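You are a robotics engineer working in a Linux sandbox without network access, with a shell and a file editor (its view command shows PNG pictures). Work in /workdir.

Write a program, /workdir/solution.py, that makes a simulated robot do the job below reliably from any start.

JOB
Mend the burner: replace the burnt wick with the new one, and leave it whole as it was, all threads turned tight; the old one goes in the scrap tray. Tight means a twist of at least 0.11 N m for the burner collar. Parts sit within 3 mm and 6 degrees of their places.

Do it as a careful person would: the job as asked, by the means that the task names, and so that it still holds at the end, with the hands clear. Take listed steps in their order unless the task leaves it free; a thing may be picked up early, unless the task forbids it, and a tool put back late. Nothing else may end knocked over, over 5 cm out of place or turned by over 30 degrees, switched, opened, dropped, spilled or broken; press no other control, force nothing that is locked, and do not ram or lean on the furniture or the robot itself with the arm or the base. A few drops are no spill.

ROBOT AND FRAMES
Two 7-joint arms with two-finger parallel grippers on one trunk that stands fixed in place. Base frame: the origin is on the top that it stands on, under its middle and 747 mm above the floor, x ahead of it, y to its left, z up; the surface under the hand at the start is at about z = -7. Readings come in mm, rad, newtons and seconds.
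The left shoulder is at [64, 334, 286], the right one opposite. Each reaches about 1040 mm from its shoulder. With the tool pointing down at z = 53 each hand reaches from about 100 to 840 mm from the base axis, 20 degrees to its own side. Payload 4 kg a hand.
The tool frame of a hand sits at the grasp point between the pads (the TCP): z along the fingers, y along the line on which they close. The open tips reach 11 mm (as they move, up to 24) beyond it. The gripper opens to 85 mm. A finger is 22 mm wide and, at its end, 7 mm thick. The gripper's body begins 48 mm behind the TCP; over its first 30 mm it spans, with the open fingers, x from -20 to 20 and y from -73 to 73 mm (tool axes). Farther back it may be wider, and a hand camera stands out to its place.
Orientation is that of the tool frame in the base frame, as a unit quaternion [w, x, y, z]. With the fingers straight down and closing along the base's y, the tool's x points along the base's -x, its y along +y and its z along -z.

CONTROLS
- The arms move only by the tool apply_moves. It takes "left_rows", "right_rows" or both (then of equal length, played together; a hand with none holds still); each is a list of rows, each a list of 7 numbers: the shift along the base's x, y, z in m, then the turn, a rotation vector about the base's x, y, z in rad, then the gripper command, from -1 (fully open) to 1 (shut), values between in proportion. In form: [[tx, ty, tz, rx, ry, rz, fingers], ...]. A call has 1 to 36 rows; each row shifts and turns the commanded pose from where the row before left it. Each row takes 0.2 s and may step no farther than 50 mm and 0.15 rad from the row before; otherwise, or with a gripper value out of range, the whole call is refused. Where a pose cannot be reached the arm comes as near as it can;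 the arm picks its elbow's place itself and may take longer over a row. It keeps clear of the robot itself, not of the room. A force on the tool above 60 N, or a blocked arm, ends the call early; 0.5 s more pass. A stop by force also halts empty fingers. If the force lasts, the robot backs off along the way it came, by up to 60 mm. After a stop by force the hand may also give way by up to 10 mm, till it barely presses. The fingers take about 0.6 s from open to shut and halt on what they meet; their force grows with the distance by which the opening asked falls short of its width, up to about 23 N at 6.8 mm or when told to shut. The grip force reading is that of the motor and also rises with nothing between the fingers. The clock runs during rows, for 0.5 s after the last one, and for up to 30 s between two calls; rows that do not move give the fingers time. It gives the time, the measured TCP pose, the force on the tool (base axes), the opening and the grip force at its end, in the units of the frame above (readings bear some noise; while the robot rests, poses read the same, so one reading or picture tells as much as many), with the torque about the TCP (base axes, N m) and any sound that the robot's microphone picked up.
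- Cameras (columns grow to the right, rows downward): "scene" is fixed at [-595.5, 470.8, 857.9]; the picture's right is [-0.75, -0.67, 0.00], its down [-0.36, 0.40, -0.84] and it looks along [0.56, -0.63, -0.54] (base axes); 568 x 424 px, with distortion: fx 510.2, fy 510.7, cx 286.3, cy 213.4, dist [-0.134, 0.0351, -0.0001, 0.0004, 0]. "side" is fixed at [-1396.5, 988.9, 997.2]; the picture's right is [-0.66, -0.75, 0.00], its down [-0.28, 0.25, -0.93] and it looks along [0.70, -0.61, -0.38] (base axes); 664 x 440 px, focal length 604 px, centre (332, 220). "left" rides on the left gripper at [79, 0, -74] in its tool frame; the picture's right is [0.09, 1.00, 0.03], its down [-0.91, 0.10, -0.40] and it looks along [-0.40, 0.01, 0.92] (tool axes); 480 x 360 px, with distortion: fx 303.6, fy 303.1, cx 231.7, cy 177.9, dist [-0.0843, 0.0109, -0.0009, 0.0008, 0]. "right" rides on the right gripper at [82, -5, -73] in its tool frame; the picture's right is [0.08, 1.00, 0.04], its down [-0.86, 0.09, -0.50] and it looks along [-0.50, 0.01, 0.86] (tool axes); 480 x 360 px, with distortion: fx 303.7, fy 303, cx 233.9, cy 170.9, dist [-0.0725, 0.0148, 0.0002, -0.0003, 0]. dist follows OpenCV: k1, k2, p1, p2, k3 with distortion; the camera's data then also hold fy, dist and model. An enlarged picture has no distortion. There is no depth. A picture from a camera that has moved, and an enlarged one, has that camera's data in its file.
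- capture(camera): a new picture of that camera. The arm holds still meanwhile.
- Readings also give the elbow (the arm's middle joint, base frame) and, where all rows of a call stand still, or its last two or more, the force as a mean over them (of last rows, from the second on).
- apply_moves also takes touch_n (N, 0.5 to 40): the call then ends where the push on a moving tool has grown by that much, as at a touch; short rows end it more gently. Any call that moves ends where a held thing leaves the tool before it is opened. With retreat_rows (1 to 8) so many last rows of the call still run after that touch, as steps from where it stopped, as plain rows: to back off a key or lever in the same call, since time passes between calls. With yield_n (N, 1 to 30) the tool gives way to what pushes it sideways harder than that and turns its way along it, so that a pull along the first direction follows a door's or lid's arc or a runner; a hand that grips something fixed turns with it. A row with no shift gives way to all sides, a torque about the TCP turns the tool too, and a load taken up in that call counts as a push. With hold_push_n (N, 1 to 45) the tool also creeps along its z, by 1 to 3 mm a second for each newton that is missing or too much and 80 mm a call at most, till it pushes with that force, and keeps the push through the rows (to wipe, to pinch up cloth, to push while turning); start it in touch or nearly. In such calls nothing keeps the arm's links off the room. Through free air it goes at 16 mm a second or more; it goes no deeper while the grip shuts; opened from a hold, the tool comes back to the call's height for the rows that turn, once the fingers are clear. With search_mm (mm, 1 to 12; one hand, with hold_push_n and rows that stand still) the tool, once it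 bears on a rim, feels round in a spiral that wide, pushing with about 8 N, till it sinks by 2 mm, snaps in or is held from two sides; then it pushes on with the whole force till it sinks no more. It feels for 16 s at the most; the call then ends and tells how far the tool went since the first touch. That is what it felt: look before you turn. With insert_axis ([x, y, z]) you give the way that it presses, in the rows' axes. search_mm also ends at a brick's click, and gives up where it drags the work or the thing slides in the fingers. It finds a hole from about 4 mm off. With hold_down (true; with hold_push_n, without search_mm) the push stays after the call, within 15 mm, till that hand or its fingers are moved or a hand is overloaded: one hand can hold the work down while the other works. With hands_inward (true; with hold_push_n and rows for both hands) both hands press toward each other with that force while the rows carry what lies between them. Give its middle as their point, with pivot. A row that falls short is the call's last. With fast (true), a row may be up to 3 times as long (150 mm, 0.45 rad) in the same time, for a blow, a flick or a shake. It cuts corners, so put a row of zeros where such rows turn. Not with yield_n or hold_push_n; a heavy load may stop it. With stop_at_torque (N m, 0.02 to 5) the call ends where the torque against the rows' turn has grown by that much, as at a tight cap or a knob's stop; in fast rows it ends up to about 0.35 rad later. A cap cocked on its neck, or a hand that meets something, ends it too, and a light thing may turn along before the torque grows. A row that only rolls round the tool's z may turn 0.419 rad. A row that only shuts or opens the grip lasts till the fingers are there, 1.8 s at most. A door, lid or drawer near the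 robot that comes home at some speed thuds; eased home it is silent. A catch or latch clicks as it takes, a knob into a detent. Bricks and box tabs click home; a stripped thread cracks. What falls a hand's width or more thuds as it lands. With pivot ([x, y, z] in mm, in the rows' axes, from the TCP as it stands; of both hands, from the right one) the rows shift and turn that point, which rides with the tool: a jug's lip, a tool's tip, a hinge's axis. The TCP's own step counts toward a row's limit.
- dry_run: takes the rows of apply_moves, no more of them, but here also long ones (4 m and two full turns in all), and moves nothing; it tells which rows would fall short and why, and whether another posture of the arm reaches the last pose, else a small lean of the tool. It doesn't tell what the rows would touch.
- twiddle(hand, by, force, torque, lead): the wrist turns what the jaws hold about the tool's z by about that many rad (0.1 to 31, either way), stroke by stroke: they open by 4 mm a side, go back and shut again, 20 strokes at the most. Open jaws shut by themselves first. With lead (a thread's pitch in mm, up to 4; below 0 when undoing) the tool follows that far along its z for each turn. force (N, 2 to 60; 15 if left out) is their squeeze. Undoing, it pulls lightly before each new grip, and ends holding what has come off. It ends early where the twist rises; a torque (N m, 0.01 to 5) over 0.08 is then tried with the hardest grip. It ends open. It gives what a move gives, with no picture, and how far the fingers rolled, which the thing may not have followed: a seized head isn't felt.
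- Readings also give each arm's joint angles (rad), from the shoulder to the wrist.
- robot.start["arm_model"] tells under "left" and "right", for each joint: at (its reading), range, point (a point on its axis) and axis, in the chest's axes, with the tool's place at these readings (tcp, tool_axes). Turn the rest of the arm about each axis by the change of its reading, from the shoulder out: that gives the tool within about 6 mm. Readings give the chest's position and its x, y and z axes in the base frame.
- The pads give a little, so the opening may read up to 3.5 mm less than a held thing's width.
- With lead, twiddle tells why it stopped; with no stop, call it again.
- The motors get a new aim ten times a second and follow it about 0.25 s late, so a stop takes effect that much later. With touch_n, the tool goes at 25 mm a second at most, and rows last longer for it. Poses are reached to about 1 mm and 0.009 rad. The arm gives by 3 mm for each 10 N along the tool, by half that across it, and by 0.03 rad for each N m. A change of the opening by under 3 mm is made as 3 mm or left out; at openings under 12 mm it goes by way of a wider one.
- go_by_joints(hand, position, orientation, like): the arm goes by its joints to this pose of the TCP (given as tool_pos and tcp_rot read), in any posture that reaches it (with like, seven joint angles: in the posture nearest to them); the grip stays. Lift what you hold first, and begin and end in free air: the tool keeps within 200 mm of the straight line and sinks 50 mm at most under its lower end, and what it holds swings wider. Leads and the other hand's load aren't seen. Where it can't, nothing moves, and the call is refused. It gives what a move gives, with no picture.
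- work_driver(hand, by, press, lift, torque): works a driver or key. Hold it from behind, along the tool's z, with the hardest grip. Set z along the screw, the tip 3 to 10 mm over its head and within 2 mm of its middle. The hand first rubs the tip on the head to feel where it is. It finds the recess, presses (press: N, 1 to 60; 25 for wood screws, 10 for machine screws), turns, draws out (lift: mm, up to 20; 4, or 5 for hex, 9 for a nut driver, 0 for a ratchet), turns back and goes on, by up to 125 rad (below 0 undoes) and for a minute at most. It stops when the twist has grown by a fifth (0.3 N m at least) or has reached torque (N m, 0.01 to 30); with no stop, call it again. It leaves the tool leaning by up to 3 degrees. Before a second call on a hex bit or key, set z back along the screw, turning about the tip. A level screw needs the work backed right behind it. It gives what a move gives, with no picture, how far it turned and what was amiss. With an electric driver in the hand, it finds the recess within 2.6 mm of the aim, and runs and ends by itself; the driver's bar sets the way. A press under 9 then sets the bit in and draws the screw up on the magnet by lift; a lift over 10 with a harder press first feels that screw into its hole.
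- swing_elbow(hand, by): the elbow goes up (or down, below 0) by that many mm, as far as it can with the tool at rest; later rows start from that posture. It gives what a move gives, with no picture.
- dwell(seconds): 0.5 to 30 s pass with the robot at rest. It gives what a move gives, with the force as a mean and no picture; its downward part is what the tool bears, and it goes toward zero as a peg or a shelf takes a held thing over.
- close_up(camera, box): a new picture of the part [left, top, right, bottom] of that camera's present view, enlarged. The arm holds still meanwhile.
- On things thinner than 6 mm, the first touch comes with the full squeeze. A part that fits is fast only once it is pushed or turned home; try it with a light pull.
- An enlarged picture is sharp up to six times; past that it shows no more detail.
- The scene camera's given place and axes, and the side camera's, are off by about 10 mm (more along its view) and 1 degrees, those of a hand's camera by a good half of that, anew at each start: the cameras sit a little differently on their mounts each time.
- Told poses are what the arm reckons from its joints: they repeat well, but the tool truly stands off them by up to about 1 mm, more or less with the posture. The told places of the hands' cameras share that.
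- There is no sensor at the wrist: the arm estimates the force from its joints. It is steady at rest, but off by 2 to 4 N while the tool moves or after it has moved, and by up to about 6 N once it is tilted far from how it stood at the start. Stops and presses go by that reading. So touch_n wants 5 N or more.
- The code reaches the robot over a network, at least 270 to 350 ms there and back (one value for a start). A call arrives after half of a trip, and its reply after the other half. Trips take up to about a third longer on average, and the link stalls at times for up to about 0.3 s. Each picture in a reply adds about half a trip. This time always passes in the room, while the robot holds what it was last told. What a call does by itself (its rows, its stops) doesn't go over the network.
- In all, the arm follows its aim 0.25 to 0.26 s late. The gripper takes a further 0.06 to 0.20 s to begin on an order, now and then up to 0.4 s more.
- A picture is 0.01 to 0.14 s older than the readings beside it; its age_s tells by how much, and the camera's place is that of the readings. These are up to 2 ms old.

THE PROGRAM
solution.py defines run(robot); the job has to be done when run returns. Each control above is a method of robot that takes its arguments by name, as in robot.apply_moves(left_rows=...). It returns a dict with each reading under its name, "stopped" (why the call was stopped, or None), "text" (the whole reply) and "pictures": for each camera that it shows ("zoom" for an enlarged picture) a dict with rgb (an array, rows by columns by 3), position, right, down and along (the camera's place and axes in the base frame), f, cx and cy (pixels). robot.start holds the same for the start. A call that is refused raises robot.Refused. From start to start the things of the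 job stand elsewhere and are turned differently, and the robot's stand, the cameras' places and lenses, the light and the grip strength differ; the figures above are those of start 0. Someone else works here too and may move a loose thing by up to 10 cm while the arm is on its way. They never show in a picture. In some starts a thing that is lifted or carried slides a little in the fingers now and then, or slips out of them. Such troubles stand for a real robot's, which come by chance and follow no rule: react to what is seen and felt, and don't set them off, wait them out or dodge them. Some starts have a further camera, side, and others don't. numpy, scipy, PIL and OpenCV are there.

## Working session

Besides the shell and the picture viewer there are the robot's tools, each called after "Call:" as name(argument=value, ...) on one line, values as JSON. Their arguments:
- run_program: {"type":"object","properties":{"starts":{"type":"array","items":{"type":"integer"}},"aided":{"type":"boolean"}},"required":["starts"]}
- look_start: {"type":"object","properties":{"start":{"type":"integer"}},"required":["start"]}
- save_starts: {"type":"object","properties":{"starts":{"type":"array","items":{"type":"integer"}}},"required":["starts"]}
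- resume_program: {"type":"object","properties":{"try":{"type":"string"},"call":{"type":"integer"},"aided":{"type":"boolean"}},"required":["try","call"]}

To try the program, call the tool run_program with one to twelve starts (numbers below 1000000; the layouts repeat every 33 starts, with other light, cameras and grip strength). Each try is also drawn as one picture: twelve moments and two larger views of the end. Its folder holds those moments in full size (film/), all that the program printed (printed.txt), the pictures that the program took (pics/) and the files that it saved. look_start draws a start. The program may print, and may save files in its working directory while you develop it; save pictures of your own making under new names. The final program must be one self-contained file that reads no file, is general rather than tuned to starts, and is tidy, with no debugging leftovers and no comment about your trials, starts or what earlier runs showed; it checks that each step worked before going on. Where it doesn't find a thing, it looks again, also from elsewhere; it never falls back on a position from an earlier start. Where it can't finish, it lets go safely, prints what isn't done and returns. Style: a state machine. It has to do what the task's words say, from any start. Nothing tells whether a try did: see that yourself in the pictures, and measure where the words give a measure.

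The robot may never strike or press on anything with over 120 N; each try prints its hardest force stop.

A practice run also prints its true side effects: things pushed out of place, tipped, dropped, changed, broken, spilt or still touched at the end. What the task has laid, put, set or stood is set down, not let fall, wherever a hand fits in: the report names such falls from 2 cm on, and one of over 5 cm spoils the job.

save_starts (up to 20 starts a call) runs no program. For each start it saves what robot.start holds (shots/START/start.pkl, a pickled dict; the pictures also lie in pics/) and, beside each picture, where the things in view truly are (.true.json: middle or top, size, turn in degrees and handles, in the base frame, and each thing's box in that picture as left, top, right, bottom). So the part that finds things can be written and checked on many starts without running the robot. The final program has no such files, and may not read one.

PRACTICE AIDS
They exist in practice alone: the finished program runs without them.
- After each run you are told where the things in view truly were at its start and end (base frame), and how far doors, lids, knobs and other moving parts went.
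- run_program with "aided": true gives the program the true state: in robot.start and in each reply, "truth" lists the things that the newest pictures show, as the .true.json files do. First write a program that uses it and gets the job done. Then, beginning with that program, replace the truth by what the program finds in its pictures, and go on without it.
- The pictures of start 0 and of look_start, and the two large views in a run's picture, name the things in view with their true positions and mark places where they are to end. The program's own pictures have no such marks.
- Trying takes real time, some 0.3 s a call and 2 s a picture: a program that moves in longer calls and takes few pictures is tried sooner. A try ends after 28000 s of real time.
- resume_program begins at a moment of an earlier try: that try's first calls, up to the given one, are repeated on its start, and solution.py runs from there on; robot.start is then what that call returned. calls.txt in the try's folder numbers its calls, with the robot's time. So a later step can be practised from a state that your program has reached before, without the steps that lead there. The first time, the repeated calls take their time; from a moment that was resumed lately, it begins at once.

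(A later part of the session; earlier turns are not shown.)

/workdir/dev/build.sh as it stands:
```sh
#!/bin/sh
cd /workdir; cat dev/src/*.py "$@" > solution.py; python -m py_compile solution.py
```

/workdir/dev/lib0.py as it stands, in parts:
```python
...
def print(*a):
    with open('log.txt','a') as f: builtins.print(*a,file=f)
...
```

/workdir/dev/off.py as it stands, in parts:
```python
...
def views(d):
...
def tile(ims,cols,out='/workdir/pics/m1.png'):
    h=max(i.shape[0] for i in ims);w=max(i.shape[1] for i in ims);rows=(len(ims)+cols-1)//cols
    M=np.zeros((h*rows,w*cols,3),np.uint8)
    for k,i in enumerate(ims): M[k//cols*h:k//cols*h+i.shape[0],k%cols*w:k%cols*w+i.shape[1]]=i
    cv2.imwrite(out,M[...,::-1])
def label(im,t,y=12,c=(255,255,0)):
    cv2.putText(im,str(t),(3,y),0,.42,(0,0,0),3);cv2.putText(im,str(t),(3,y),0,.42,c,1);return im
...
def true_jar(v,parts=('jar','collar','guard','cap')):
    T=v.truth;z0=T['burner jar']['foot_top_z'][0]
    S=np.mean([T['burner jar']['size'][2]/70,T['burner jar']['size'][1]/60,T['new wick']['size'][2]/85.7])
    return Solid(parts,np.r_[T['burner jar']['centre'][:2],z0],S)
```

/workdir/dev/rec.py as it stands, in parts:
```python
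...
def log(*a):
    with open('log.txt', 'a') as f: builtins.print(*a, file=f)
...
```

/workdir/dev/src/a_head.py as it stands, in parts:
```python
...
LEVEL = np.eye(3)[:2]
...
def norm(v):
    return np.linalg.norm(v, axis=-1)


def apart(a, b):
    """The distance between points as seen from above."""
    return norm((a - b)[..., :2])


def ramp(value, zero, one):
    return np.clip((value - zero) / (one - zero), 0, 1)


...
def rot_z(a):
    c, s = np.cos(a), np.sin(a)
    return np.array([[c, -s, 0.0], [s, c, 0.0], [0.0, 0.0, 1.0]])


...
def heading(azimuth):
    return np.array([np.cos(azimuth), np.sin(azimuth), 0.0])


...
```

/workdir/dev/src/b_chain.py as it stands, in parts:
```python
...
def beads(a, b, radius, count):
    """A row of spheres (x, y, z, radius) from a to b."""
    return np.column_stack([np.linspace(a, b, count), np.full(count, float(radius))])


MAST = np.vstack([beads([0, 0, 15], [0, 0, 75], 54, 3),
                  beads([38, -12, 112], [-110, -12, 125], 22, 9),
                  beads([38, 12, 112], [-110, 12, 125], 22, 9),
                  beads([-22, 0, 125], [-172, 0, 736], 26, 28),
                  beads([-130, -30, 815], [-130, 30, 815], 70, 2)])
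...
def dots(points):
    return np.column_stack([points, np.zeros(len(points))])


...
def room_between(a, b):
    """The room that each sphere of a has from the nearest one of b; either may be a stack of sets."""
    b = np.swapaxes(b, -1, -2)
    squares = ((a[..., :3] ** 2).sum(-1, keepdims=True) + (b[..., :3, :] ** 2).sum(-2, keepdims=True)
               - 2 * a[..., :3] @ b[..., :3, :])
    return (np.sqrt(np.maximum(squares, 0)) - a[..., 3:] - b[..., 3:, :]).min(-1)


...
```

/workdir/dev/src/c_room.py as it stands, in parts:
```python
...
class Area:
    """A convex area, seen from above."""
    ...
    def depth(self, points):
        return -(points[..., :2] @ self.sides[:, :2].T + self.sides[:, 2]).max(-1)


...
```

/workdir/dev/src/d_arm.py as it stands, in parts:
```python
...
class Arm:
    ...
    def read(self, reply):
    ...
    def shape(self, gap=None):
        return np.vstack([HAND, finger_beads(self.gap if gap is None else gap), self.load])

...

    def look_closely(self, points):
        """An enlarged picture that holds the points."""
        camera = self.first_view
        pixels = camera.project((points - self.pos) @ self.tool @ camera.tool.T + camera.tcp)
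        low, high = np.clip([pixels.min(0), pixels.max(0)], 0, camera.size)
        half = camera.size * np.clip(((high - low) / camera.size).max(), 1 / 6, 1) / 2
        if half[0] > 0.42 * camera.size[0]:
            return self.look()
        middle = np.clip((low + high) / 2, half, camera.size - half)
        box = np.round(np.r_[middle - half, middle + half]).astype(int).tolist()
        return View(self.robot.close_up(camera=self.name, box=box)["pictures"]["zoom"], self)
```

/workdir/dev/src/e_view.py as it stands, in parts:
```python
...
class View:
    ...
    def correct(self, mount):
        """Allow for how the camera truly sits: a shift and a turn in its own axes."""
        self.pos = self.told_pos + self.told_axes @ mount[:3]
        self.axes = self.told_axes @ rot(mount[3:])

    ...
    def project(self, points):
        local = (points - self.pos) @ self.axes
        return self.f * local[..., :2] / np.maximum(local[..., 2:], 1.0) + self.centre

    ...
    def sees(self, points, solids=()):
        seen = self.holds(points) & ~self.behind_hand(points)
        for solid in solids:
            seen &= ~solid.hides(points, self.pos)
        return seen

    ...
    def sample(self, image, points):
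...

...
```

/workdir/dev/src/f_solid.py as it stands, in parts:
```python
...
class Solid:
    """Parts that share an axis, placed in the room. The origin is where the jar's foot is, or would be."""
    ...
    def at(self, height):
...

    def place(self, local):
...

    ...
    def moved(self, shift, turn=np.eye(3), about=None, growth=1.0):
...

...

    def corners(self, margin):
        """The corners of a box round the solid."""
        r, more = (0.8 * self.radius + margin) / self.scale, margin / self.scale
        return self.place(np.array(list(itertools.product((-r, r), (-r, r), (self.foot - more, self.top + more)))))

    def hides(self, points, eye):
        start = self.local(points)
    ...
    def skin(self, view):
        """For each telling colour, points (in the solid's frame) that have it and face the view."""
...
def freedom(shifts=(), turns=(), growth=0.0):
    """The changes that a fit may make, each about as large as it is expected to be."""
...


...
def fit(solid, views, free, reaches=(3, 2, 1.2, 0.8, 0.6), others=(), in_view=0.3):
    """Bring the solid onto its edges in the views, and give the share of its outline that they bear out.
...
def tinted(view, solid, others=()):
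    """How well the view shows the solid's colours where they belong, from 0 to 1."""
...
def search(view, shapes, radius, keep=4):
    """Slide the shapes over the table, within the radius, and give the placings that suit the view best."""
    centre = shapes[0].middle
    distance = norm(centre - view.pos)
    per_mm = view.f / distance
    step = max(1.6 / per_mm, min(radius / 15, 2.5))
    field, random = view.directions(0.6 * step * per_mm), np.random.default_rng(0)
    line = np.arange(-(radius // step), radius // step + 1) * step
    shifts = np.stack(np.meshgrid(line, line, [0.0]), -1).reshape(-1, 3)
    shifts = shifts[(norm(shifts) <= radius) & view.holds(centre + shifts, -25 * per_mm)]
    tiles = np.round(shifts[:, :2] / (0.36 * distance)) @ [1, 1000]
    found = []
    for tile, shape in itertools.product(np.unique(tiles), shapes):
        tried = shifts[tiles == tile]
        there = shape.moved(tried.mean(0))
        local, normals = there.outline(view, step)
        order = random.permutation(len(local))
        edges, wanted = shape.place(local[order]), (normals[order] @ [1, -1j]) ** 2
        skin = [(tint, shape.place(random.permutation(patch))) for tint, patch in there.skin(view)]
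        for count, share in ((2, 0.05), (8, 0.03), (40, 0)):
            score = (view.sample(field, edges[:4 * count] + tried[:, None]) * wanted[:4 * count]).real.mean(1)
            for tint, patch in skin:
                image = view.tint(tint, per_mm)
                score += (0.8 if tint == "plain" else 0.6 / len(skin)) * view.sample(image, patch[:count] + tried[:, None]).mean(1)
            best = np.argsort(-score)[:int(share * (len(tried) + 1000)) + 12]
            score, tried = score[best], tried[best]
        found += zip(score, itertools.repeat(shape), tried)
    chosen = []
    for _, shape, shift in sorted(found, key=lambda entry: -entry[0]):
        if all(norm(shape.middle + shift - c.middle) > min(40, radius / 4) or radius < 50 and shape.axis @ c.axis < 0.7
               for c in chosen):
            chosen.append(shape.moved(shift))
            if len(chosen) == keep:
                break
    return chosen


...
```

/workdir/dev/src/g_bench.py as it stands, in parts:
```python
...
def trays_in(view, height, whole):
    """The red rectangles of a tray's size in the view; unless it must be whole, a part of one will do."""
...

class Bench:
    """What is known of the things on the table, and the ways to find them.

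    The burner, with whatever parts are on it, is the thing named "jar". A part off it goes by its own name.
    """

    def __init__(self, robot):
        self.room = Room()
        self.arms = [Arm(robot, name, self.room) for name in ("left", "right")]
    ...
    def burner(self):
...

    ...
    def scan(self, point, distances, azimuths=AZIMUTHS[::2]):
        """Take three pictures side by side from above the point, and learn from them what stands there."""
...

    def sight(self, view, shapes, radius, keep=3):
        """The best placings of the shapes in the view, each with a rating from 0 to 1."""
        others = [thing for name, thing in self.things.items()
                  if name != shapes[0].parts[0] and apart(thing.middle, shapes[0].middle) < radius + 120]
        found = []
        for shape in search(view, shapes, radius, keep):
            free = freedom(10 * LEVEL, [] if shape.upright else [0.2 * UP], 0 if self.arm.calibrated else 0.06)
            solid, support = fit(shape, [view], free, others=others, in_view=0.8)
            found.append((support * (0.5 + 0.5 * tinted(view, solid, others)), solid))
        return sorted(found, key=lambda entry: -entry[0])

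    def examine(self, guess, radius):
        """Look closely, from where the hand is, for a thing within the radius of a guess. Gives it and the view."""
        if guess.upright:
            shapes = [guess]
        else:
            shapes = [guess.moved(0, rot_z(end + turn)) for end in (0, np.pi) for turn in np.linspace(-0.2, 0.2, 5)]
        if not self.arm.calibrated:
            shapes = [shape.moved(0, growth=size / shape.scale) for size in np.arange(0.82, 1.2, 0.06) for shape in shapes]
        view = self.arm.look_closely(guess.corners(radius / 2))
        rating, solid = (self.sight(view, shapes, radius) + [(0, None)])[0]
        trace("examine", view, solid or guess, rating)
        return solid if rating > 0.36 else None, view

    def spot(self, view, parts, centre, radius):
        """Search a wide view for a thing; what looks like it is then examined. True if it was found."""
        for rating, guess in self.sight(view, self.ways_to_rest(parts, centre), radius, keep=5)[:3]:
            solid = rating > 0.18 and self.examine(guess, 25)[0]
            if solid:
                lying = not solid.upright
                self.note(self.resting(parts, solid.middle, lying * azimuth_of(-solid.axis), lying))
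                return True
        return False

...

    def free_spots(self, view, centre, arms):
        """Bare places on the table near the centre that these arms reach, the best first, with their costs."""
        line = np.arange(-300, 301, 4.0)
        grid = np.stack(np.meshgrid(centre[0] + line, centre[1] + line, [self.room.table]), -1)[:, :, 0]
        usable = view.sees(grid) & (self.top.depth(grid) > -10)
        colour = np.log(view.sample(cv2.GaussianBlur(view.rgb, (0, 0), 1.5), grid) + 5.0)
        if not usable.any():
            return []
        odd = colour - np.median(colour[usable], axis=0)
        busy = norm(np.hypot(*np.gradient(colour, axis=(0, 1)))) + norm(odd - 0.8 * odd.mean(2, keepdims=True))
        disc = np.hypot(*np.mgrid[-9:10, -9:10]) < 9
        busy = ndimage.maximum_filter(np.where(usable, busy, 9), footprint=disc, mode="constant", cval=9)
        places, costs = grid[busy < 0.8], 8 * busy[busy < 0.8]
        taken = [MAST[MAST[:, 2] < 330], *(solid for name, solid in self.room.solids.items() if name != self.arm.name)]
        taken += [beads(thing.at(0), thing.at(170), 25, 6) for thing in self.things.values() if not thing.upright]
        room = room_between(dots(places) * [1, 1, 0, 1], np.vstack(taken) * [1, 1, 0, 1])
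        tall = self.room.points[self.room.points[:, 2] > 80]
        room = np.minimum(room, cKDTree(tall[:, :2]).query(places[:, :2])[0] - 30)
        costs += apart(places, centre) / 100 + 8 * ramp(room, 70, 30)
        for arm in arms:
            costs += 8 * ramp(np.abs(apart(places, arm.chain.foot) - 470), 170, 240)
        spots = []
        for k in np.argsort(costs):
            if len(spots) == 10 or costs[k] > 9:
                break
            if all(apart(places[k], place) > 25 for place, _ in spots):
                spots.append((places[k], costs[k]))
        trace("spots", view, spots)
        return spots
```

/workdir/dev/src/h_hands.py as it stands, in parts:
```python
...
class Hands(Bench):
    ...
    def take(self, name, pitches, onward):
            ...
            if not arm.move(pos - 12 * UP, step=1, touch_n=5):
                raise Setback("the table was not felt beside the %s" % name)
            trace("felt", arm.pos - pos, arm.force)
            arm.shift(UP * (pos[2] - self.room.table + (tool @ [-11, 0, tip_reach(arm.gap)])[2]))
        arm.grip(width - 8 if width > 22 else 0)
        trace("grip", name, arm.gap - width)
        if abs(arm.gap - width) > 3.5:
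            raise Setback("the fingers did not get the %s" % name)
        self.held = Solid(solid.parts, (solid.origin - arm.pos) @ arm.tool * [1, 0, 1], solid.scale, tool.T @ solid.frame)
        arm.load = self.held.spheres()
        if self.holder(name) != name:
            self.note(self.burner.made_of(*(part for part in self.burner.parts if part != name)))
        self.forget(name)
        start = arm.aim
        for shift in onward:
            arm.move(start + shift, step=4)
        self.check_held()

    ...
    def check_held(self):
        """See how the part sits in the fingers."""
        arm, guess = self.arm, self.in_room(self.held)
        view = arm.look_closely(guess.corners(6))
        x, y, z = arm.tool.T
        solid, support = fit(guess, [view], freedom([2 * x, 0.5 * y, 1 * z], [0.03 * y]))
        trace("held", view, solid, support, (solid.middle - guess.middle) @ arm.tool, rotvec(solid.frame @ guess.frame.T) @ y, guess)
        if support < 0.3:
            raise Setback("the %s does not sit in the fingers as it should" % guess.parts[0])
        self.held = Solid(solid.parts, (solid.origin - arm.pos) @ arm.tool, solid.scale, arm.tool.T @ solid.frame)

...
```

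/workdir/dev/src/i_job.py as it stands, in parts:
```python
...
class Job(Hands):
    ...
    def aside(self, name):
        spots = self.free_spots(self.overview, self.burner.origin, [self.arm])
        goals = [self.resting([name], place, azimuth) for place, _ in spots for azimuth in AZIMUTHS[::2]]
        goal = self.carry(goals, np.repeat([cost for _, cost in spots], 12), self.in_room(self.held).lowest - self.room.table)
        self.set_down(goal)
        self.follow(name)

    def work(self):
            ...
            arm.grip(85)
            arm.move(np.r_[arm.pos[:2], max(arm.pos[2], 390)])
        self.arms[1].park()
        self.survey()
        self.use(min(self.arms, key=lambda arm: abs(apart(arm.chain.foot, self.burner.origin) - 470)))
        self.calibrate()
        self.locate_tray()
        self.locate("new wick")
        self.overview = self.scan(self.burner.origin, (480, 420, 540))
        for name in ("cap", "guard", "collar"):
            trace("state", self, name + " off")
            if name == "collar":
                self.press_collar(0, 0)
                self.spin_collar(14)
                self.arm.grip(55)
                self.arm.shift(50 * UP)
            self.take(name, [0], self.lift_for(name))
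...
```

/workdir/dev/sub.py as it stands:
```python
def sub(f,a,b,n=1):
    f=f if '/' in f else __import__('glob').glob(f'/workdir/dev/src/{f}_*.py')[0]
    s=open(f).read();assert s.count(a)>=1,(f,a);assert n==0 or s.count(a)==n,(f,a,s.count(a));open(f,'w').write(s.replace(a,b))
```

```bash
cd /workdir && cat > dev/dm.py <<'E'
"""montage of trace pictures: dm.py run start cols n.. (a-b ranges)"""
import sys,glob,cv2,numpy as np
ims=[];cols=int(sys.argv[1])
for a in sys.argv[2:]:
    if '_' in a: r,s=a.split('_');d=glob.glob(f'/workdir/runs/{int(r):03d}_start{s}')[0];continue
    lo,hi=(a.split('-')+[a])[:2]
    for n in range(int(lo),int(hi)+1):
        im=cv2.imread(f'{d}/d{n:03d}.jpg')
        if im is not None: ims.append(im)
h,w=240,320;M=np.zeros((h*-(-len(ims)//cols),w*cols,3),np.uint8)
for k,i in enumerate(ims): M[k//cols*h:k//cols*h+min(h,i.shape[0]),k%cols*w:k%cols*w+i.shape[1]]=i[:h]
cv2.imwrite('/workdir/pics/m1.png',M)
E
grep -v '^  ' runs/022_start20/log.txt; python dev/dm.py 4 22_20 1-8
```

```text
#14  see new wick 1 [199. 457.   9.] 0.11 err [  5.2 520.2   7.2] tilt 82/82 d1
#15  see new wick 1 [ -6. 351.   9.] 0.11 err [-199.8  413.9    7.2] tilt 82/82 d2
#23  see jar 5 [ 276. -207.   60.] 0.49 err [ -4.9 -13.5   6. ] tilt 0/0 d3
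#24  see new wick 1 [189. -77.   9.] 0.67 err [ -4.9 -14.1   7.2] tilt 82/82 d4
#40  see jar 5 [ 268. -187.   60.] 0.62 err [-13.2   5.6   6.5] tilt 0/0 d5
#42  see jar 5 [ 281. -204.   60.] 0.22 err [ -0.1 -11.    9.1] tilt 0/0 d6
#44  see jar 5 [ 290. -187.   60.] 0.34 err [9.4 6.3 7.8] tilt 0/0 d7
#46  see jar 5 [ 289. -186.   60.] 0.28 err [8.4 7.2 7.8] tilt 0/0 d8
#48  see jar 5 [ 283. -205.   60.] 0.24 err [  1.7 -11.9   7.7] tilt 0/0 d9
#50  see jar 5 [ 266. -188.   60.] 0.51 err [-14.6   5.    6.9] tilt 0/0 d10
#52  see jar 5 [ 270. -204.   60.] 0.66 err [-11.2 -10.8   6.8] tilt 0/0 d11
#54  see jar 5 [ 274. -205.   60.] 0.58 err [ -6.8 -11.8   6.5] tilt 0/0 d12
#56  see jar 5 [ 291. -198.   60.] 0.33 err [10.2 -5.   5.8] tilt 0/0 d13
Traceback (most recent call last):
<run_path>.Setback: the burner was not seen well enough to measure it

cpu 27.313064005
```

View /workdir/pics/m1.png

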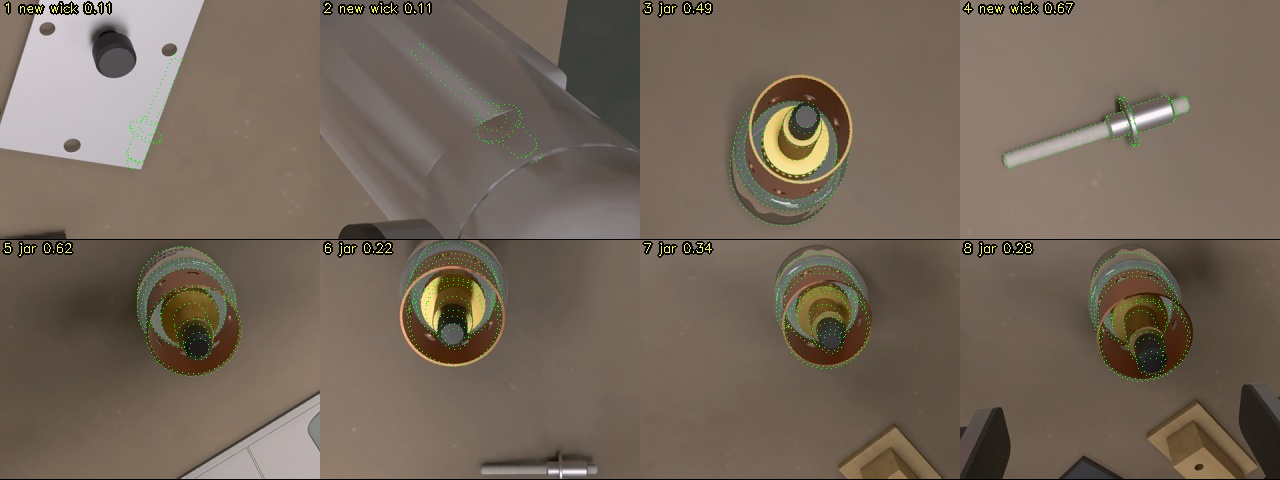

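```bash
cd /workdir && cat >> dev/off.py <<'E'
def trace(*a): pass
def fits(d):
    """the traced fits of a run, each with its view (as corrected then) and solid"""
    V={v.n:v for v in views(d)};F=pickle.load(open(d+'/fits.pkl','rb'))
    for f in F:
        v=f['view']=V[f['call']];v.pos,v.axes=f['pos'],f['axes'];f['solid']=Solid(*f['solid']);f['guess']=f['guess'] and Solid(*f['guess']);f['run']=d
    return {f['pic']:f for f in F}
E
cat > /tmp/a.py <<'E'
exec(open('/workdir/dev/off.py').read())
F=fits('runs/022_start20')
for n in (5,6,7,8):
    v,g=F[n]['view'],F[n]['solid'];print(n,g.scale)
    for size in np.arange(.82,1.2,.06):
        s0=search(v,[g.moved(0,growth=size/g.scale)],22,1)[0]
        s,u=fit(s0,[v],freedom(10*LEVEL,[],.06));s2,u2=fit(s0,[v],freedom(10*np.eye(3)))
        print('  %.2f -> %.3f u %.2f tint %.2f | %.2f'%(size,s.scale,u,tinted(v,s),u2),s.middle)
E
python /tmp/a.py
```

```text
5 0.9792663539082118
  0.82 -> 0.824 u 0.27 tint 0.92 | 0.27 [ 273.95 -188.91   60.2 ]
  0.88 -> 0.900 u 0.33 tint 0.93 | 0.34 [ 270.71 -186.05   60.2 ]
  0.94 -> 0.959 u 0.45 tint 0.98 | 0.45 [ 268.7  -187.76   60.2 ]
  1.00 -> 0.979 u 0.63 tint 0.97 | 0.63 [ 267.81 -187.39   60.2 ]
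  1.06 -> 1.058 u 0.29 tint 0.95 | 0.29 [ 265.01 -188.83   60.2 ]
  1.12 -> 1.088 u 0.28 tint 0.97 | 0.28 [ 264.74 -185.95   60.2 ]
  1.18 -> 1.153 u 0.22 tint 0.93 | 0.22 [ 263.23 -185.34   60.2 ]
6 0.878411097018579
  0.82 -> 0.818 u 0.29 tint 0.59 | 0.29 [ 281.25 -201.52   60.2 ]
  0.88 -> 0.868 u 0.28 tint 0.59 | 0.27 [ 282.49 -202.85   60.2 ]
  0.94 -> 0.979 u 0.73 tint 0.39 | 0.74 [ 282.3  -207.78   60.2 ]
  1.00 -> 0.980 u 0.73 tint 0.39 | 0.72 [ 282.3  -207.79   60.2 ]
  1.06 -> 1.036 u 0.33 tint 0.66 | 0.32 [ 282.4  -211.27   60.2 ]
  1.12 -> 1.100 u 0.30 tint 0.71 | 0.30 [ 282.09 -212.59   60.2 ]
  1.18 -> 1.155 u 0.22 tint 0.58 | 0.22 [ 279.34 -204.23   60.2 ]
7 0.9295530884674222
  0.82 -> 0.819 u 0.29 tint 0.85 | 0.29 [ 289.73 -190.17   60.2 ]
  0.88 -> 0.898 u 0.33 tint 0.98 | 0.33 [ 290.29 -186.72   60.2 ]
  0.94 -> 0.959 u 0.47 tint 0.98 | 0.47 [ 292.34 -185.3    60.2 ]
  1.00 -> 0.980 u 0.71 tint 0.99 | 0.71 [ 292.78 -184.6    60.2 ]
  1.06 -> 1.013 u 0.40 tint 1.00 | 0.40 [ 292.55 -184.06   60.2 ]
  1.12 -> 1.086 u 0.29 tint 0.93 | 0.29 [ 294.9  -180.75   60.2 ]
  1.18 -> 1.143 u 0.23 tint 0.93 | 0.23 [ 296.54 -180.76   60.2 ]
8 0.9269612374270926
  0.82 -> 0.831 u 0.28 tint 0.72 | 0.28 [ 289.5  -181.64   60.2 ]
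  0.88 -> 0.900 u 0.36 tint 0.81 | 0.36 [ 291.06 -182.44   60.2 ]
  0.94 -> 0.967 u 0.66 tint 0.95 | 0.67 [ 291.72 -183.58   60.2 ]
  1.00 -> 0.967 u 0.66 tint 0.95 | 0.66 [ 291.74 -183.58   60.2 ]
  1.06 -> 1.044 u 0.28 tint 0.90 | 0.28 [ 292.6  -179.73   60.2 ]
  1.12 -> 1.089 u 0.24 tint 0.71 | 0.24 [ 295.26 -178.5    60.2 ]
  1.18 -> 1.175 u 0.19 tint 0.52 | 0.18 [ 296.48 -175.2    60.2 ]
```

```bash
cd /workdir && cat > /tmp/e.py <<'E'
exec(open('/workdir/dev/sub.py').read())
sub('f','''    def corners(self, margin):
        """The corners of a box round the solid."""
        r, more = (0.8 * self.radius + margin) / self.scale, margin / self.scale
        return self.place(np.array(list(itertools.product((-r, r), (-r, r), (self.foot - more, self.top + more)))))

''','')
sub('d','''    def look_closely(self, points):
        """An enlarged picture that holds the points."""
        camera = self.first_view
''','''    def look_closely(self, solid, margin):
        """An enlarged picture of the solid's place."""
        camera, spheres = self.first_view, solid.spheres()
        camera.correct(self.mount)
        sides = camera.axes.T[:2] @ camera.tool @ self.tool.T
        points = np.vstack([spheres[:, :3] + (1.2 * spheres[:, 3:] + margin) * side for side in (*sides, *-sides)])
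''')
sub('g','look_closely(guess.corners(radius / 2))','look_closely(guess, radius)')
sub('h','look_closely(guess.corners(6))','look_closely(guess, 8)')
sub('f','''        skin = [(tint, shape.place(random.permutation(patch))) for tint, patch in there.skin(view)]
''','''        skin = [(tint, shape.place(random.permutation(patch))) for tint, patch in there.skin(view)] if wide else []
''')
sub('f','''    centre = shapes[0].middle
''','''    centre, wide = shapes[0].middle, radius > 50
''')
sub('f','''        if all(norm(shape.middle + shift - c.middle) > min(40, radius / 4) or radius < 50 and shape.axis @ c.axis < 0.7
               for c in chosen):''','''        rivals = [c for c in chosen if wide or shape.scale == c.scale and shape.axis @ c.axis > 0.7]
        if all(norm(shape.middle + shift - c.middle) > (40 if wide else 3) for c in rivals):''')
sub('g','np.arange(0.82, 1.2, 0.06)','np.arange(0.8, 1.2, 0.04)')
sub('g','def sight(self, view, shapes, radius, keep=3):','def sight(self, view, shapes, radius, keep=5):')
sub('g',', radius, keep=5)[:3]',', radius)[:3]')
E
python /tmp/e.py; cat > /tmp/a.py <<'E'
exec(open('/workdir/dev/off.py').read())
F=fits('runs/022_start20')
L=[(F[n]['view'],F[n]['solid']) for n in range(3,14) if n!=4]
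for d in sorted(glob.glob('runs/018*')):
    V=[v for v in views(d) if v.zoomed][-9:]
    if len(V)==9: L+=[(v,true_jar(v).moved(np.array([5,5,5.]))) for v in V[::3]]
t=time.time()
for v,g in L:
    C=search(v,[g.moved(0,growth=size/g.scale) for size in np.arange(.8,1.2,.04)],25,5)
    print(' '.join('%.2f'%fit(s0,[v],freedom(10*LEVEL,[],.06))[1] for s0 in C),end=' | ')
print((time.time()-t)/len(L))
E
python /tmp/a.py; dev/build.sh dev/rec.py dev/trace.py
```

```text
0.69 0.69 0.69 0.38 0.42 | 0.63 0.63 0.40 0.63 0.33 | 0.73 0.73 0.42 0.73 0.47 | 0.72 0.72 0.44 0.69 0.36 | 0.66 0.66 0.66 0.46 0.33 | 0.71 0.71 0.42 0.37 0.50 | 0.61 0.61 0.61 0.42 0.33 | 0.74 0.74 0.74 0.37 0.55 | 0.69 0.69 0.41 0.56 0.69 | 0.71 0.72 0.72 0.38 0.31 | 0.73 0.73 0.73 0.73 0.31 | 0.75 0.75 0.75 0.75 0.32 | 0.80 0.80 0.80 0.39 0.40 | 0.68 0.68 0.68 0.43 0.31 | 0.58 0.58 0.58 0.49 0.43 | 0.69 0.69 0.69 0.31 0.29 | 0.77 0.77 0.77 0.42 0.43 | 0.74 0.50 0.74 0.74 0.73 | 0.73 0.74 0.74 0.60 0.74 | 0.53 0.54 0.27 0.30 0.34 | 0.42 0.42 0.39 0.26 0.28 | 0.51 0.46 0.31 0.46 0.51 | 0.71 0.71 0.71 0.31 0.48 | 0.76 0.76 0.76 0.31 0.76 | 0.76 0.76 0.76 0.76 0.31 | 0.62 0.62 0.62 0.43 0.25 | 0.55 0.55 0.55 0.51 0.34 | 0.58 0.58 0.36 0.36 0.36 | 0.75 0.75 0.75 0.33 0.38 | 0.72 0.73 0.72 0.34 0.40 | 0.73 0.73 0.47 0.73 0.37 | 0.78 0.78 0.38 0.78 0.70 | 0.78 0.78 0.78 0.64 0.38 | 0.80 0.80 0.80 0.80 0.39 | 0.77 0.77 0.77 0.43 0.33 | 0.66 0.66 0.35 0.31 0.66 | 0.72 0.72 0.72 0.34 0.31 | 0.72 0.72 0.72 0.34 0.33 | 0.73 0.73 0.73 0.26 0.29 | 0.79 0.79 0.79 0.79 0.79 | 0.43450231552124025
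```

Call:
run_program(starts=[20,2], aided=true)

```text
start 20: the program ran to its end; ended at 399 s after 192 calls; force stops 0; side effects: lamp wick burnt is still touched; picture: runs/023_start20/film.png
truly, at the start (base frame, mm): burner jar middle [281.0, -193.0, 29.0], turned -67.0 degrees; new wick middle [194.0, -63.0, 2.0], turned -76.0 degrees; wind guard middle [281.0, -193.0, 69.0], turned -67.0 degrees; snuffer cap middle [281.0, -193.0, 92.0], turned -67.0 degrees; burner collar middle [281.0, -193.0, 62.0], turned -67.0 degrees; scrap tray top [276.0, 76.0, -2.0], turned -104.0 degrees; leaflet middle [488.0, -113.0, 121.0], turned -74.0 degrees; scrap tray middle [276.0, 76.0, 7.0], turned -104.0 degrees
truly, at the end (base frame, mm): burner jar middle [282.0, -194.0, 29.0], turned -54.0 degrees; new wick middle [194.0, -63.0, 2.0], turned -76.0 degrees; wind guard middle [297.0, -109.0, 15.0], turned -68.0 degrees; snuffer cap middle [189.0, -158.0, 16.0], turned -68.0 degrees; burner collar middle [170.0, 54.0, 1.0], turned -17.0 degrees; burnt wick middle [281.0, -193.0, 124.0], turned -54.0 degrees; scrap tray top [276.0, 76.0, -2.0], turned -104.0 degrees; leaflet middle [488.0, -113.0, 121.0], turned -74.0 degrees; wick stand middle [197.0, -374.0, 14.0], turned -98.0 degrees; scrap tray middle [276.0, 76.0, 7.0], turned -104.0 degrees
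CRASH 0]), ignore)]
                 ~~~~~~~~~~~~~~^^^^^^^^^^^^^^^^^^^^^^^^^^^^^^^^^^^^^^^^^^^^^^^^^^^^^^^^^^^^
  File "solution.py", line 439, in begin
    raise OutOfReach("the %s arm has no room or reach for this step" % self.name)
<run_path>.OutOfReach: the left arm has no room or reach for this step

start 2: the program ran to its end; ended at 411 s after 202 calls; force stops 0; side effects: lamp wick burnt is still touched; picture: runs/023_start2/film.png
truly, at the start (base frame, mm): burner jar middle [563.0, -587.0, 27.0], turned -58.0 degrees; new wick middle [455.0, -500.0, 2.0], turned -172.0 degrees; wind guard middle [563.0, -587.0, 66.0], turned -58.0 degrees; snuffer cap middle [563.0, -587.0, 87.0], turned -58.0 degrees; burner collar middle [563.0, -587.0, 59.0], turned -58.0 degrees; burnt wick middle [563.0, -587.0, 47.0], turned -58.0 degrees; scrap tray top [411.0, -346.0, -2.0], turned -46.0 degrees; thumb nut middle [357.0, -23.0, 19.0], turned -34.0 degrees; rubber pad middle [416.0, -105.0, 10.0], turned -28.0 degrees; wick stand middle [617.0, -710.0, 14.0], turned -106.0 degrees; wooden block middle [416.0, -105.0, 0.0], turned -28.0 degrees; mould carton middle [518.0, 96.0, 28.0], turned -56.0 degrees; thumb nut middle [315.0, 5.0, 19.0], turned -34.0 degrees; guide pin middle [280.0, 29.0, 19.0], turned -34.0 degrees; pin block middle [302.0, 14.0, 2.0], turned -34.0 degrees; scrap tray middle [411.0, -346.0, 7.0], turned -46.0 degrees
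truly, at the end (base frame, mm): burner jar middle [564.0, -587.0, 27.0], turned -54.0 degrees; new wick middle [455.0, -500.0, 2.0], turned -172.0 degrees; wind guard middle [535.0, -507.0, 15.0], turned -87.0 degrees; snuffer cap middle [359.0, -499.0, 16.0], turned -58.0 degrees; burner collar middle [362.0, -441.0, 1.0], turned 51.0 degrees; burnt wick middle [564.0, -587.0, 117.0], turned -53.0 degrees; scrap tray top [411.0, -346.0, -2.0], turned -46.0 degrees; wick stand middle [617.0, -710.0, 14.0], turned -106.0 degrees; leaflet middle [764.0, -398.0, 135.0], turned -41.0 degrees; scrap tray middle [411.0, -346.0, 7.0], turned -46.0 degrees
CRASH ]), ignore)]
                 ~~~~~~~~~~~~~~^^^^^^^^^^^^^^^^^^^^^^^^^^^^^^^^^^^^^^^^^^^^^^^^^^^^^^^^^^^^
  File "solution.py", line 439, in begin
    raise OutOfReach("the %s arm has no room or reach for this step" % self.name)
<run_path>.OutOfReach: the right arm has no room or reach for this step
```

```bash
cd /workdir
sed -n '/ cal /,$p' runs/023_start20/log.txt | grep -v '^  ' | cut -c1-170; sed -n '/ cal /,$p' runs/023_start2/log.txt | grep -E 'cal|held|top|spots|down' | cut -c1-170
```

```text
#56  cal [ 0.07 10.71  3.32 -5.3  -6.36 -6.11] S 1.004 rms 0.25 err [ 0.1 -0.1  0.3] tilt 0/0
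#71  see new wick 1 [194. -63.   3.] 0.58 err [0.4 0.5 1.4] tilt 82/82 d14
#79 STATE cap off left t 158.5 cpu 39
#82  see jar 5 [ 281. -193.   55.] 0.75 err [ 0.2 -0.3  0.3] tilt 0/0 d15
#86  grip cap -0.2
#88  held cap 0.81 [-0.2 -0.3 -0.2] 0.2 err [ 0.1 -0.   0.9] tilt 0/0 d16
#88  spots [2.8 4.8 4.8 4.9 5.4 5.7 5.9 6.3 6.6 6.7] d17
#90  held cap 0.79 [-0.1 -0.6  0.6] 0.0 err [0.1 0.  0.5] tilt 0/0 d18
#93  down ('cap',) [ 0.4 -0.4 -0.7] [ 1.7 -1.1  1.6]
#97  see cap 1 [ 190. -159.   17.] 0.90 err [ 1.2 -0.5  0.9] tilt 0/0 d19
#97 STATE guard off left t 194.1 cpu 42
#101  see jar 4 [ 281. -193.   43.] 0.72 err [ 0.  -0.1  0.3] tilt 0/0 d20
#105  grip guard 2.5
#107  held guard 0.89 [-0.3 -0.3  0.3] 0.6 err [ 0.8 -0.   0.2] tilt 0/0 d21
#107  spots [4.8 5.5 5.6 5.9 6.4 6.6 7.1 7.7 7.9 8. ] d22
#109  held guard 0.87 [-0.1  0.3 -0. ] -0.1 err [-0.1  0.7  0.7] tilt 0/0 d23
#112  down ('guard',) [ 0.1 -0.2 -0.2] [0.5 0.3 2.5]
#116  see guard 1 [ 297. -109.   16.] 0.87 err [0.1 0.1 0.7] tilt 0/0 d24
#116 STATE collar off left t 233.0 cpu 44
#120  see jar 3 [ 281. -193.   43.] 0.65 err [1.4 0.  0.3] tilt 0/0 d25
#123  top 0.8 [0.2 0.8 1.5]
#131  see jar 3 [ 281. -193.   43.] 0.64 err [ 1.  -0.3  0.3] tilt 0/0 d26
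#137  stroke [ 280.4 -193.    80.7] F [-0.5 -0.9  0.7] Tz 0.03 gap 33.1 | jar [280.0, -193.0, 29.0] -63.0 col [56.0, 70.0] 0 rel -166.0
#140  see jar 3 [ 281. -193.   43.] 0.54 err [ 0.2 -0.1  0.3] tilt 0/0 d27
#145  stroke [ 281.5 -193.    81.6] F [1.3 0.3 1.1] Tz -0.03 gap 32.9 | jar [281.0, -193.0, 29.0] -58.0 col [57.0, 72.0] 0 rel 31.0
#148  see jar 3 [ 282. -193.   43.] 0.54 err [0.7 0.4 0.3] tilt 0/0 d28
#153  stroke [ 281.8 -192.5   82.5] F [-0.3 -0.4  1.2] Tz 0.02 gap 33.6 | jar [281.0, -192.0, 29.0] -56.0 col [58.0, 73.0] 0 rel -131.0
#156  see jar 3 [ 282. -193.   43.] 0.54 err [ 0.8 -0.9  0.3] tilt 0/0 d29
#161  stroke [ 282. -193.   82.] F [ 2.3 -0.7  2.1] Tz 0.05 gap 33.1 | jar [281.0, -193.0, 29.0] -54.0 col [58.0, 73.0] 0 rel 68.0
#166  see jar 3 [ 282. -193.   43.] 0.54 err [ 1.3 -0.4  0.3] tilt 0/0 d30
#170  grip collar 1.1
#172  held collar 0.93 [-0.3 -0.1 -3.1] 0.5 err [ 0.1 -0.3 -0.3] tilt 1/0 d31
#172  spots [4.7 5.8 6.1 7.5 7.7 7.8 7.9 8.1 8.5 8.6] d32
#175  held collar 0.94 [-0.3 -0.1 -0.3] -0.0 err [ 0.1 -0.1 -0.3] tilt 0/0 d33
#178  down ('collar',) [-0.  -0.2  1.2] [1.3 0.4 1.1]
#182  see collar 1 [170.  54.   1.] 0.88 err [ 0.4 -0.1  0.4] tilt 0/0 d34
#182 STATE old out left t 378.2 cpu 49
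#186  see jar 2 [ 283. -192.   43.] 0.56 err [0.7 2.3 0.3] tilt 0/0 d35
#190  grip old wick -0.0
#192  held old wick 0.77 [-1.  -0.1  1.8] -0.1 err [ 0.   0.2 -0.4] tilt 0/0 d36
Traceback (most recent call last):
<run_path>.OutOfReach: the left arm has no room or reach for this step

cpu 50.20051861
#68  cal [-4.16  4.12 -9.55 -3.26 -3.98 -1.95] S 0.949 rms 0.18 err [-0.  -0.2  0.4] tilt 0/0
#100  held cap 0.84 [0.1 0.4 0.1] 0.1 err [-0.1 -0.3  0.4] tilt 0/0 d15
#100  spots [3.3 3.5 3.6 3.6 3.9 5.3 5.8 6.5 7.2 7.3] d16
#102  held cap 0.86 [ 0.1 -0.2  0.1] 0.1 err [-0.3 -0.3 -0.5] tilt 0/0 d17
#105  down ('cap',) [-0.   0.1 -0.2] [0.8 1.2 0.4]
#119  held guard 0.91 [-0.7  0.3  0.1] 0.3 err [-0.4  0.1 -0.4] tilt 0/0 d20
#119  spots [5.3 7.2 7.4 8.  8.1 8.2 8.3] d21
#121  held guard 0.92 [ 0.6 -0.2  0.2] -0.1 err [0.4 0.3 0.2] tilt 0/0 d22
#124  down ('guard',) [-0.1 -0.2 -0.2] [ 0.  -1.  -1.1]
#135  top 0.8 [-1.4 -0.3 -0.2]
#182  held collar 0.88 [-0.7 -0.3 -3.2] 0.2 err [ 0.6 -0.3 -0. ] tilt 0/0 d30
#182  spots [7.3 8.  8.1 8.6] d31
#185  held collar 0.88 [ 0.3 -0.2 -0.4] 0.1 err [ 0.5 -0.3 -0.1] tilt 0/0 d32
#188  down ('collar',) [0.4 0.4 1.6] [ 0.3 -1.8 -0.5]
#202  held old wick 0.67 [-0.3 -0.6  0.1] -0.2 err [ 1.  -0.4 -0.6] tilt 1/0 d35
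Traceback (most recent call last):
```

```bash
cd /workdir && python dev/dm.py 4 23_20 17 32 35 36 23_2 16 31 30 35
```

```text
(no output)
```

View /workdir/pics/m1.png

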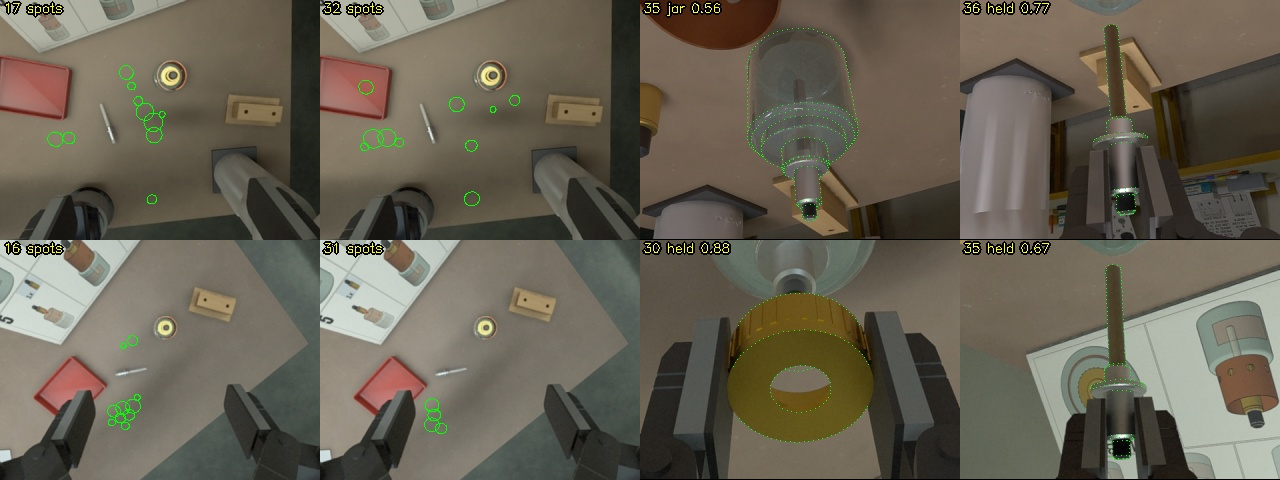

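```bash
cd /workdir && cat > /tmp/e.py <<'E'
exec(open('/workdir/dev/sub.py').read())
s=open('dev/src/g_bench.py').read()
a=s.index('    def free_spots')
s=s[:a]+'''    def free_spots(self, places, arms):
        """Of bare places, those near the burner with room for a hand of these arms, the best first, with costs."""
        taken = [MAST[MAST[:, 2] < 330], *(solid for name, solid in self.room.solids.items() if name != self.arm.name)]
        taken += [beads(thing.at(0), thing.at(170), 15, 8) for thing in self.things.values() if not thing.upright]
        room = room_between(dots(places) * [1, 1, 0, 1], np.vstack(taken) * [1, 1, 0, 1])
        tall = self.room.points[self.room.points[:, 2] > 80]
        room = np.minimum(room, cKDTree(tall[:, :2]).query(places[:, :2])[0] - 30)
        costs = np.abs(apart(places, self.burner.origin) - 100) / 60 + 6 * ramp(room, 65, 30)
        costs += 1.5 * ramp(self.top.depth(places), 20, -130)
        for arm in arms:
            costs += 6 * ramp(np.abs(apart(places, arm.chain.foot) - 470), 170, 240)
        spots = []
        for k in np.argsort(costs):
            if len(spots) == 10 or costs[k] > 6:
                break
            if all(apart(places[k], place) > 25 for place, _ in spots):
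                spots.append((places[k], costs[k]))
        return spots
'''
s=s.replace('''class Bench:''','''def bare_places(view, centre, top):
    """Places round the centre where the view shows bare table. The area top is known to lie on the table."""
    line = np.arange(-300, 301, 4.0)
    grid = centre + np.stack(np.meshgrid(line, line, [0.0]), -1)[:, :, 0]
    seen = view.sees(grid)
    known = seen & (top.depth(grid) > 0)
    colour = np.log(cv2.GaussianBlur(view.rgb + np.float32(5), (0, 0), 1.5))
    edges = view.sample(norm(np.hypot(*np.gradient(colour, axis=(0, 1)))), grid)
    odd = view.sample(colour, grid) - np.median(view.sample(colour, grid[known]), axis=0)
    bare = seen & (edges < 0.022 + np.median(edges[known])) & (norm(odd - 0.85 * odd.mean(2, keepdims=True)) < 0.16)
    patches, _ = ndimage.label(ndimage.distance_transform_edt(np.pad(bare, 1))[1:-1, 1:-1] > 9)
    return grid[(patches > 0) & np.isin(patches, patches[known])]


class Bench:''')
open('dev/src/g_bench.py','w').write(s)
sub('h','solid.scale, tool.T @ solid.frame)','solid.scale,\n                          tool.T @ solid.frame @ rot_z(option[0]))')
sub('i','self.free_spots(self.overview, self.burner.origin, [self.arm])','self.free_spots(self.bare, [self.arm])')
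sub('i','self.overview = self.scan(self.burner.origin, (480, 420, 540))','self.bare = bare_places(self.scan(self.burner.origin, (480, 420, 540)), self.burner.origin, self.top)')
E
python /tmp/e.py; cat > /tmp/a.py <<'E'
exec(open('/workdir/dev/off.py').read())
ims=[]
for d in sorted(glob.glob('runs/018*'))+['runs/023_start20']:
    V=views(d)
    if len(V)<12: continue
    T=V[20].truth;J=true_jar(V[20]).origin
    top=Area(np.array([[0,0,0,55],[60,330,0,55],[60,-330,0,55],[*J,40],[*T['new wick']['centre'],20],[*T['scrap tray']['top'],55.]]))
    v=min((v for v in V if not v.zoomed and v.pos[2]>420),key=lambda v:apart(v.pos,J))
    P=bare_places(v,J,top);im=(255*(v.rgb/255)**.7).astype('uint8');p=np.round(v.project(P)).astype(int);im[p[:,1],p[:,0]]=(0,255,0)
    for t in trays_in(v,20,True): cv2.line(im,*[tuple(int(c) for c in v.project(t.middle+k*heading(t.azimuth))) for k in(-43,43)],(0,0,255),2)
    ims.append(label(cv2.resize(im,(320,240),interpolation=cv2.INTER_AREA),d[-7:]))
tile(ims,4)
E
python /tmp/a.py; dev/build.sh dev/rec.py dev/trace.py
```

```text
Traceback (most recent call last):
  File "/tmp/a.py", line 7, in <module>
    top=Area(np.array([[0,0,0,55],[60,330,0,55],[60,-330,0,55],[*J,40],[*T['new wick']['centre'],20],[*T['scrap tray']['top'],55.]]))
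                                                                                                       ~~~~~~~~~~~~~~~^^^^^^^
KeyError: 'top'
```

View /workdir/pics/m1.png

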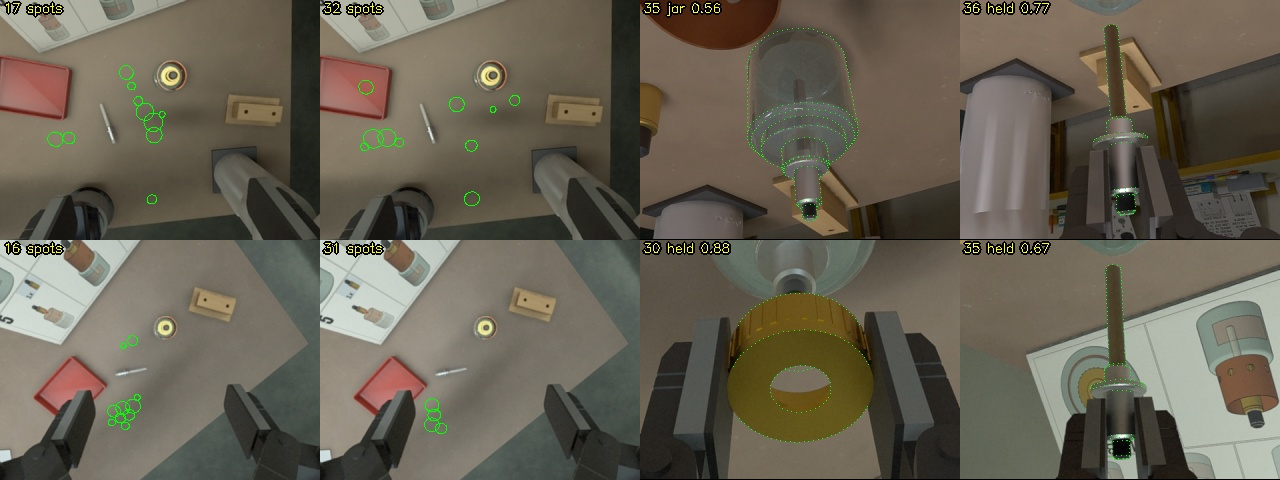

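Call:
run_program(starts=[20,28], aided=true)

```text
start 20: the program ran to its end; ended at 345 s after 173 calls; force stops 0; side effects: lamp collar is still touched; picture: runs/024_start20/film.png
truly, at the start (base frame, mm): burner jar middle [281.0, -193.0, 29.0], turned -67.0 degrees; new wick middle [194.0, -63.0, 2.0], turned -76.0 degrees; wind guard middle [281.0, -193.0, 69.0], turned -67.0 degrees; snuffer cap middle [281.0, -193.0, 92.0], turned -67.0 degrees; burner collar middle [281.0, -193.0, 62.0], turned -67.0 degrees; scrap tray top [276.0, 76.0, -2.0], turned -104.0 degrees; leaflet middle [488.0, -113.0, 121.0], turned -74.0 degrees; scrap tray middle [276.0, 76.0, 7.0], turned -104.0 degrees
truly, at the end (base frame, mm): burner jar middle [281.0, -195.0, 29.0], turned -56.0 degrees; new wick middle [194.0, -63.0, 2.0], turned -76.0 degrees; wind guard middle [312.0, -97.0, 15.0], turned -52.0 degrees; snuffer cap middle [189.0, -153.0, 16.0], turned -83.0 degrees; burner collar middle [281.0, -194.0, 118.0], turned 13.0 degrees; burnt wick middle [281.0, -195.0, 49.0], turned -56.0 degrees; scrap tray top [276.0, 76.0, -2.0], turned -104.0 degrees; leaflet middle [488.0, -113.0, 121.0], turned -74.0 degrees; wick stand middle [197.0, -374.0, 14.0], turned -98.0 degrees; scrap tray middle [276.0, 76.0, 7.0], turned -104.0 degrees
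CRASH ^^^^^^^^^
  File "solution.py", line 1235, in take
    self.check_held()
    ~~~~~~~~~~~~~~~^^
  File "solution.py", line 1248, in check_held
    raise Setback("the %s does not sit in the fingers as it should" % guess.parts[0])
<run_path>.Setback: the collar does not sit in the fingers as it should

start 28: the program ran to its end; ended at 443 s after 217 calls; force stops 0; side effects: lamp wick is still touched; picture: runs/024_start28/film.png
truly, at the start (base frame, mm): burner jar middle [266.0, -135.0, 33.0], turned -127.0 degrees; new wick middle [98.0, -90.0, 8.0], turned 93.0 degrees; wind guard middle [266.0, -135.0, 71.0], turned -127.0 degrees; snuffer cap middle [266.0, -135.0, 92.0], turned -127.0 degrees; scrap tray top [251.0, 37.0, 4.0], turned -83.0 degrees; leaflet middle [456.0, -237.0, 129.0], turned -97.0 degrees; wick stand middle [243.0, -383.0, 19.0], turned -35.0 degrees; scrap tray middle [251.0, 37.0, 12.0], turned -83.0 degrees; mould carton middle [652.0, 234.0, 60.0], turned -10.0 degrees
truly, at the end (base frame, mm): burner jar middle [263.0, -137.0, 33.0], turned -118.0 degrees; new wick middle [123.0, -241.0, 84.0], turned 90.0 degrees; wind guard middle [161.0, -159.0, 20.0], turned -127.0 degrees; snuffer cap middle [254.0, -236.0, 21.0], turned -142.0 degrees; burner collar middle [2.0, -156.0, 7.0], turned -60.0 degrees; burnt wick middle [248.0, 37.0, 12.0], turned -29.0 degrees; scrap tray top [251.0, 37.0, 4.0], turned -83.0 degrees; wick stand middle [243.0, -383.0, 19.0], turned -35.0 degrees; leaflet middle [456.0, -237.0, 129.0], turned -97.0 degrees; scrap tray middle [251.0, 37.0, 12.0], turned -83.0 degrees
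CRASH ^^^^^^^^^^^^^^^^^^^^^^^^^^^^^
  File "solution.py", line 440, in begin
    self.travel(choice[1], routes[choice[0]][0])
    ~~~~~~~~~~~^^^^^^^^^^^^^^^^^^^^^^^^^^^^^^^^^
  File "solution.py", line 430, in travel
    raise Setback(str(refusal))
<run_path>.Setback: it found no way there; nothing moved
```

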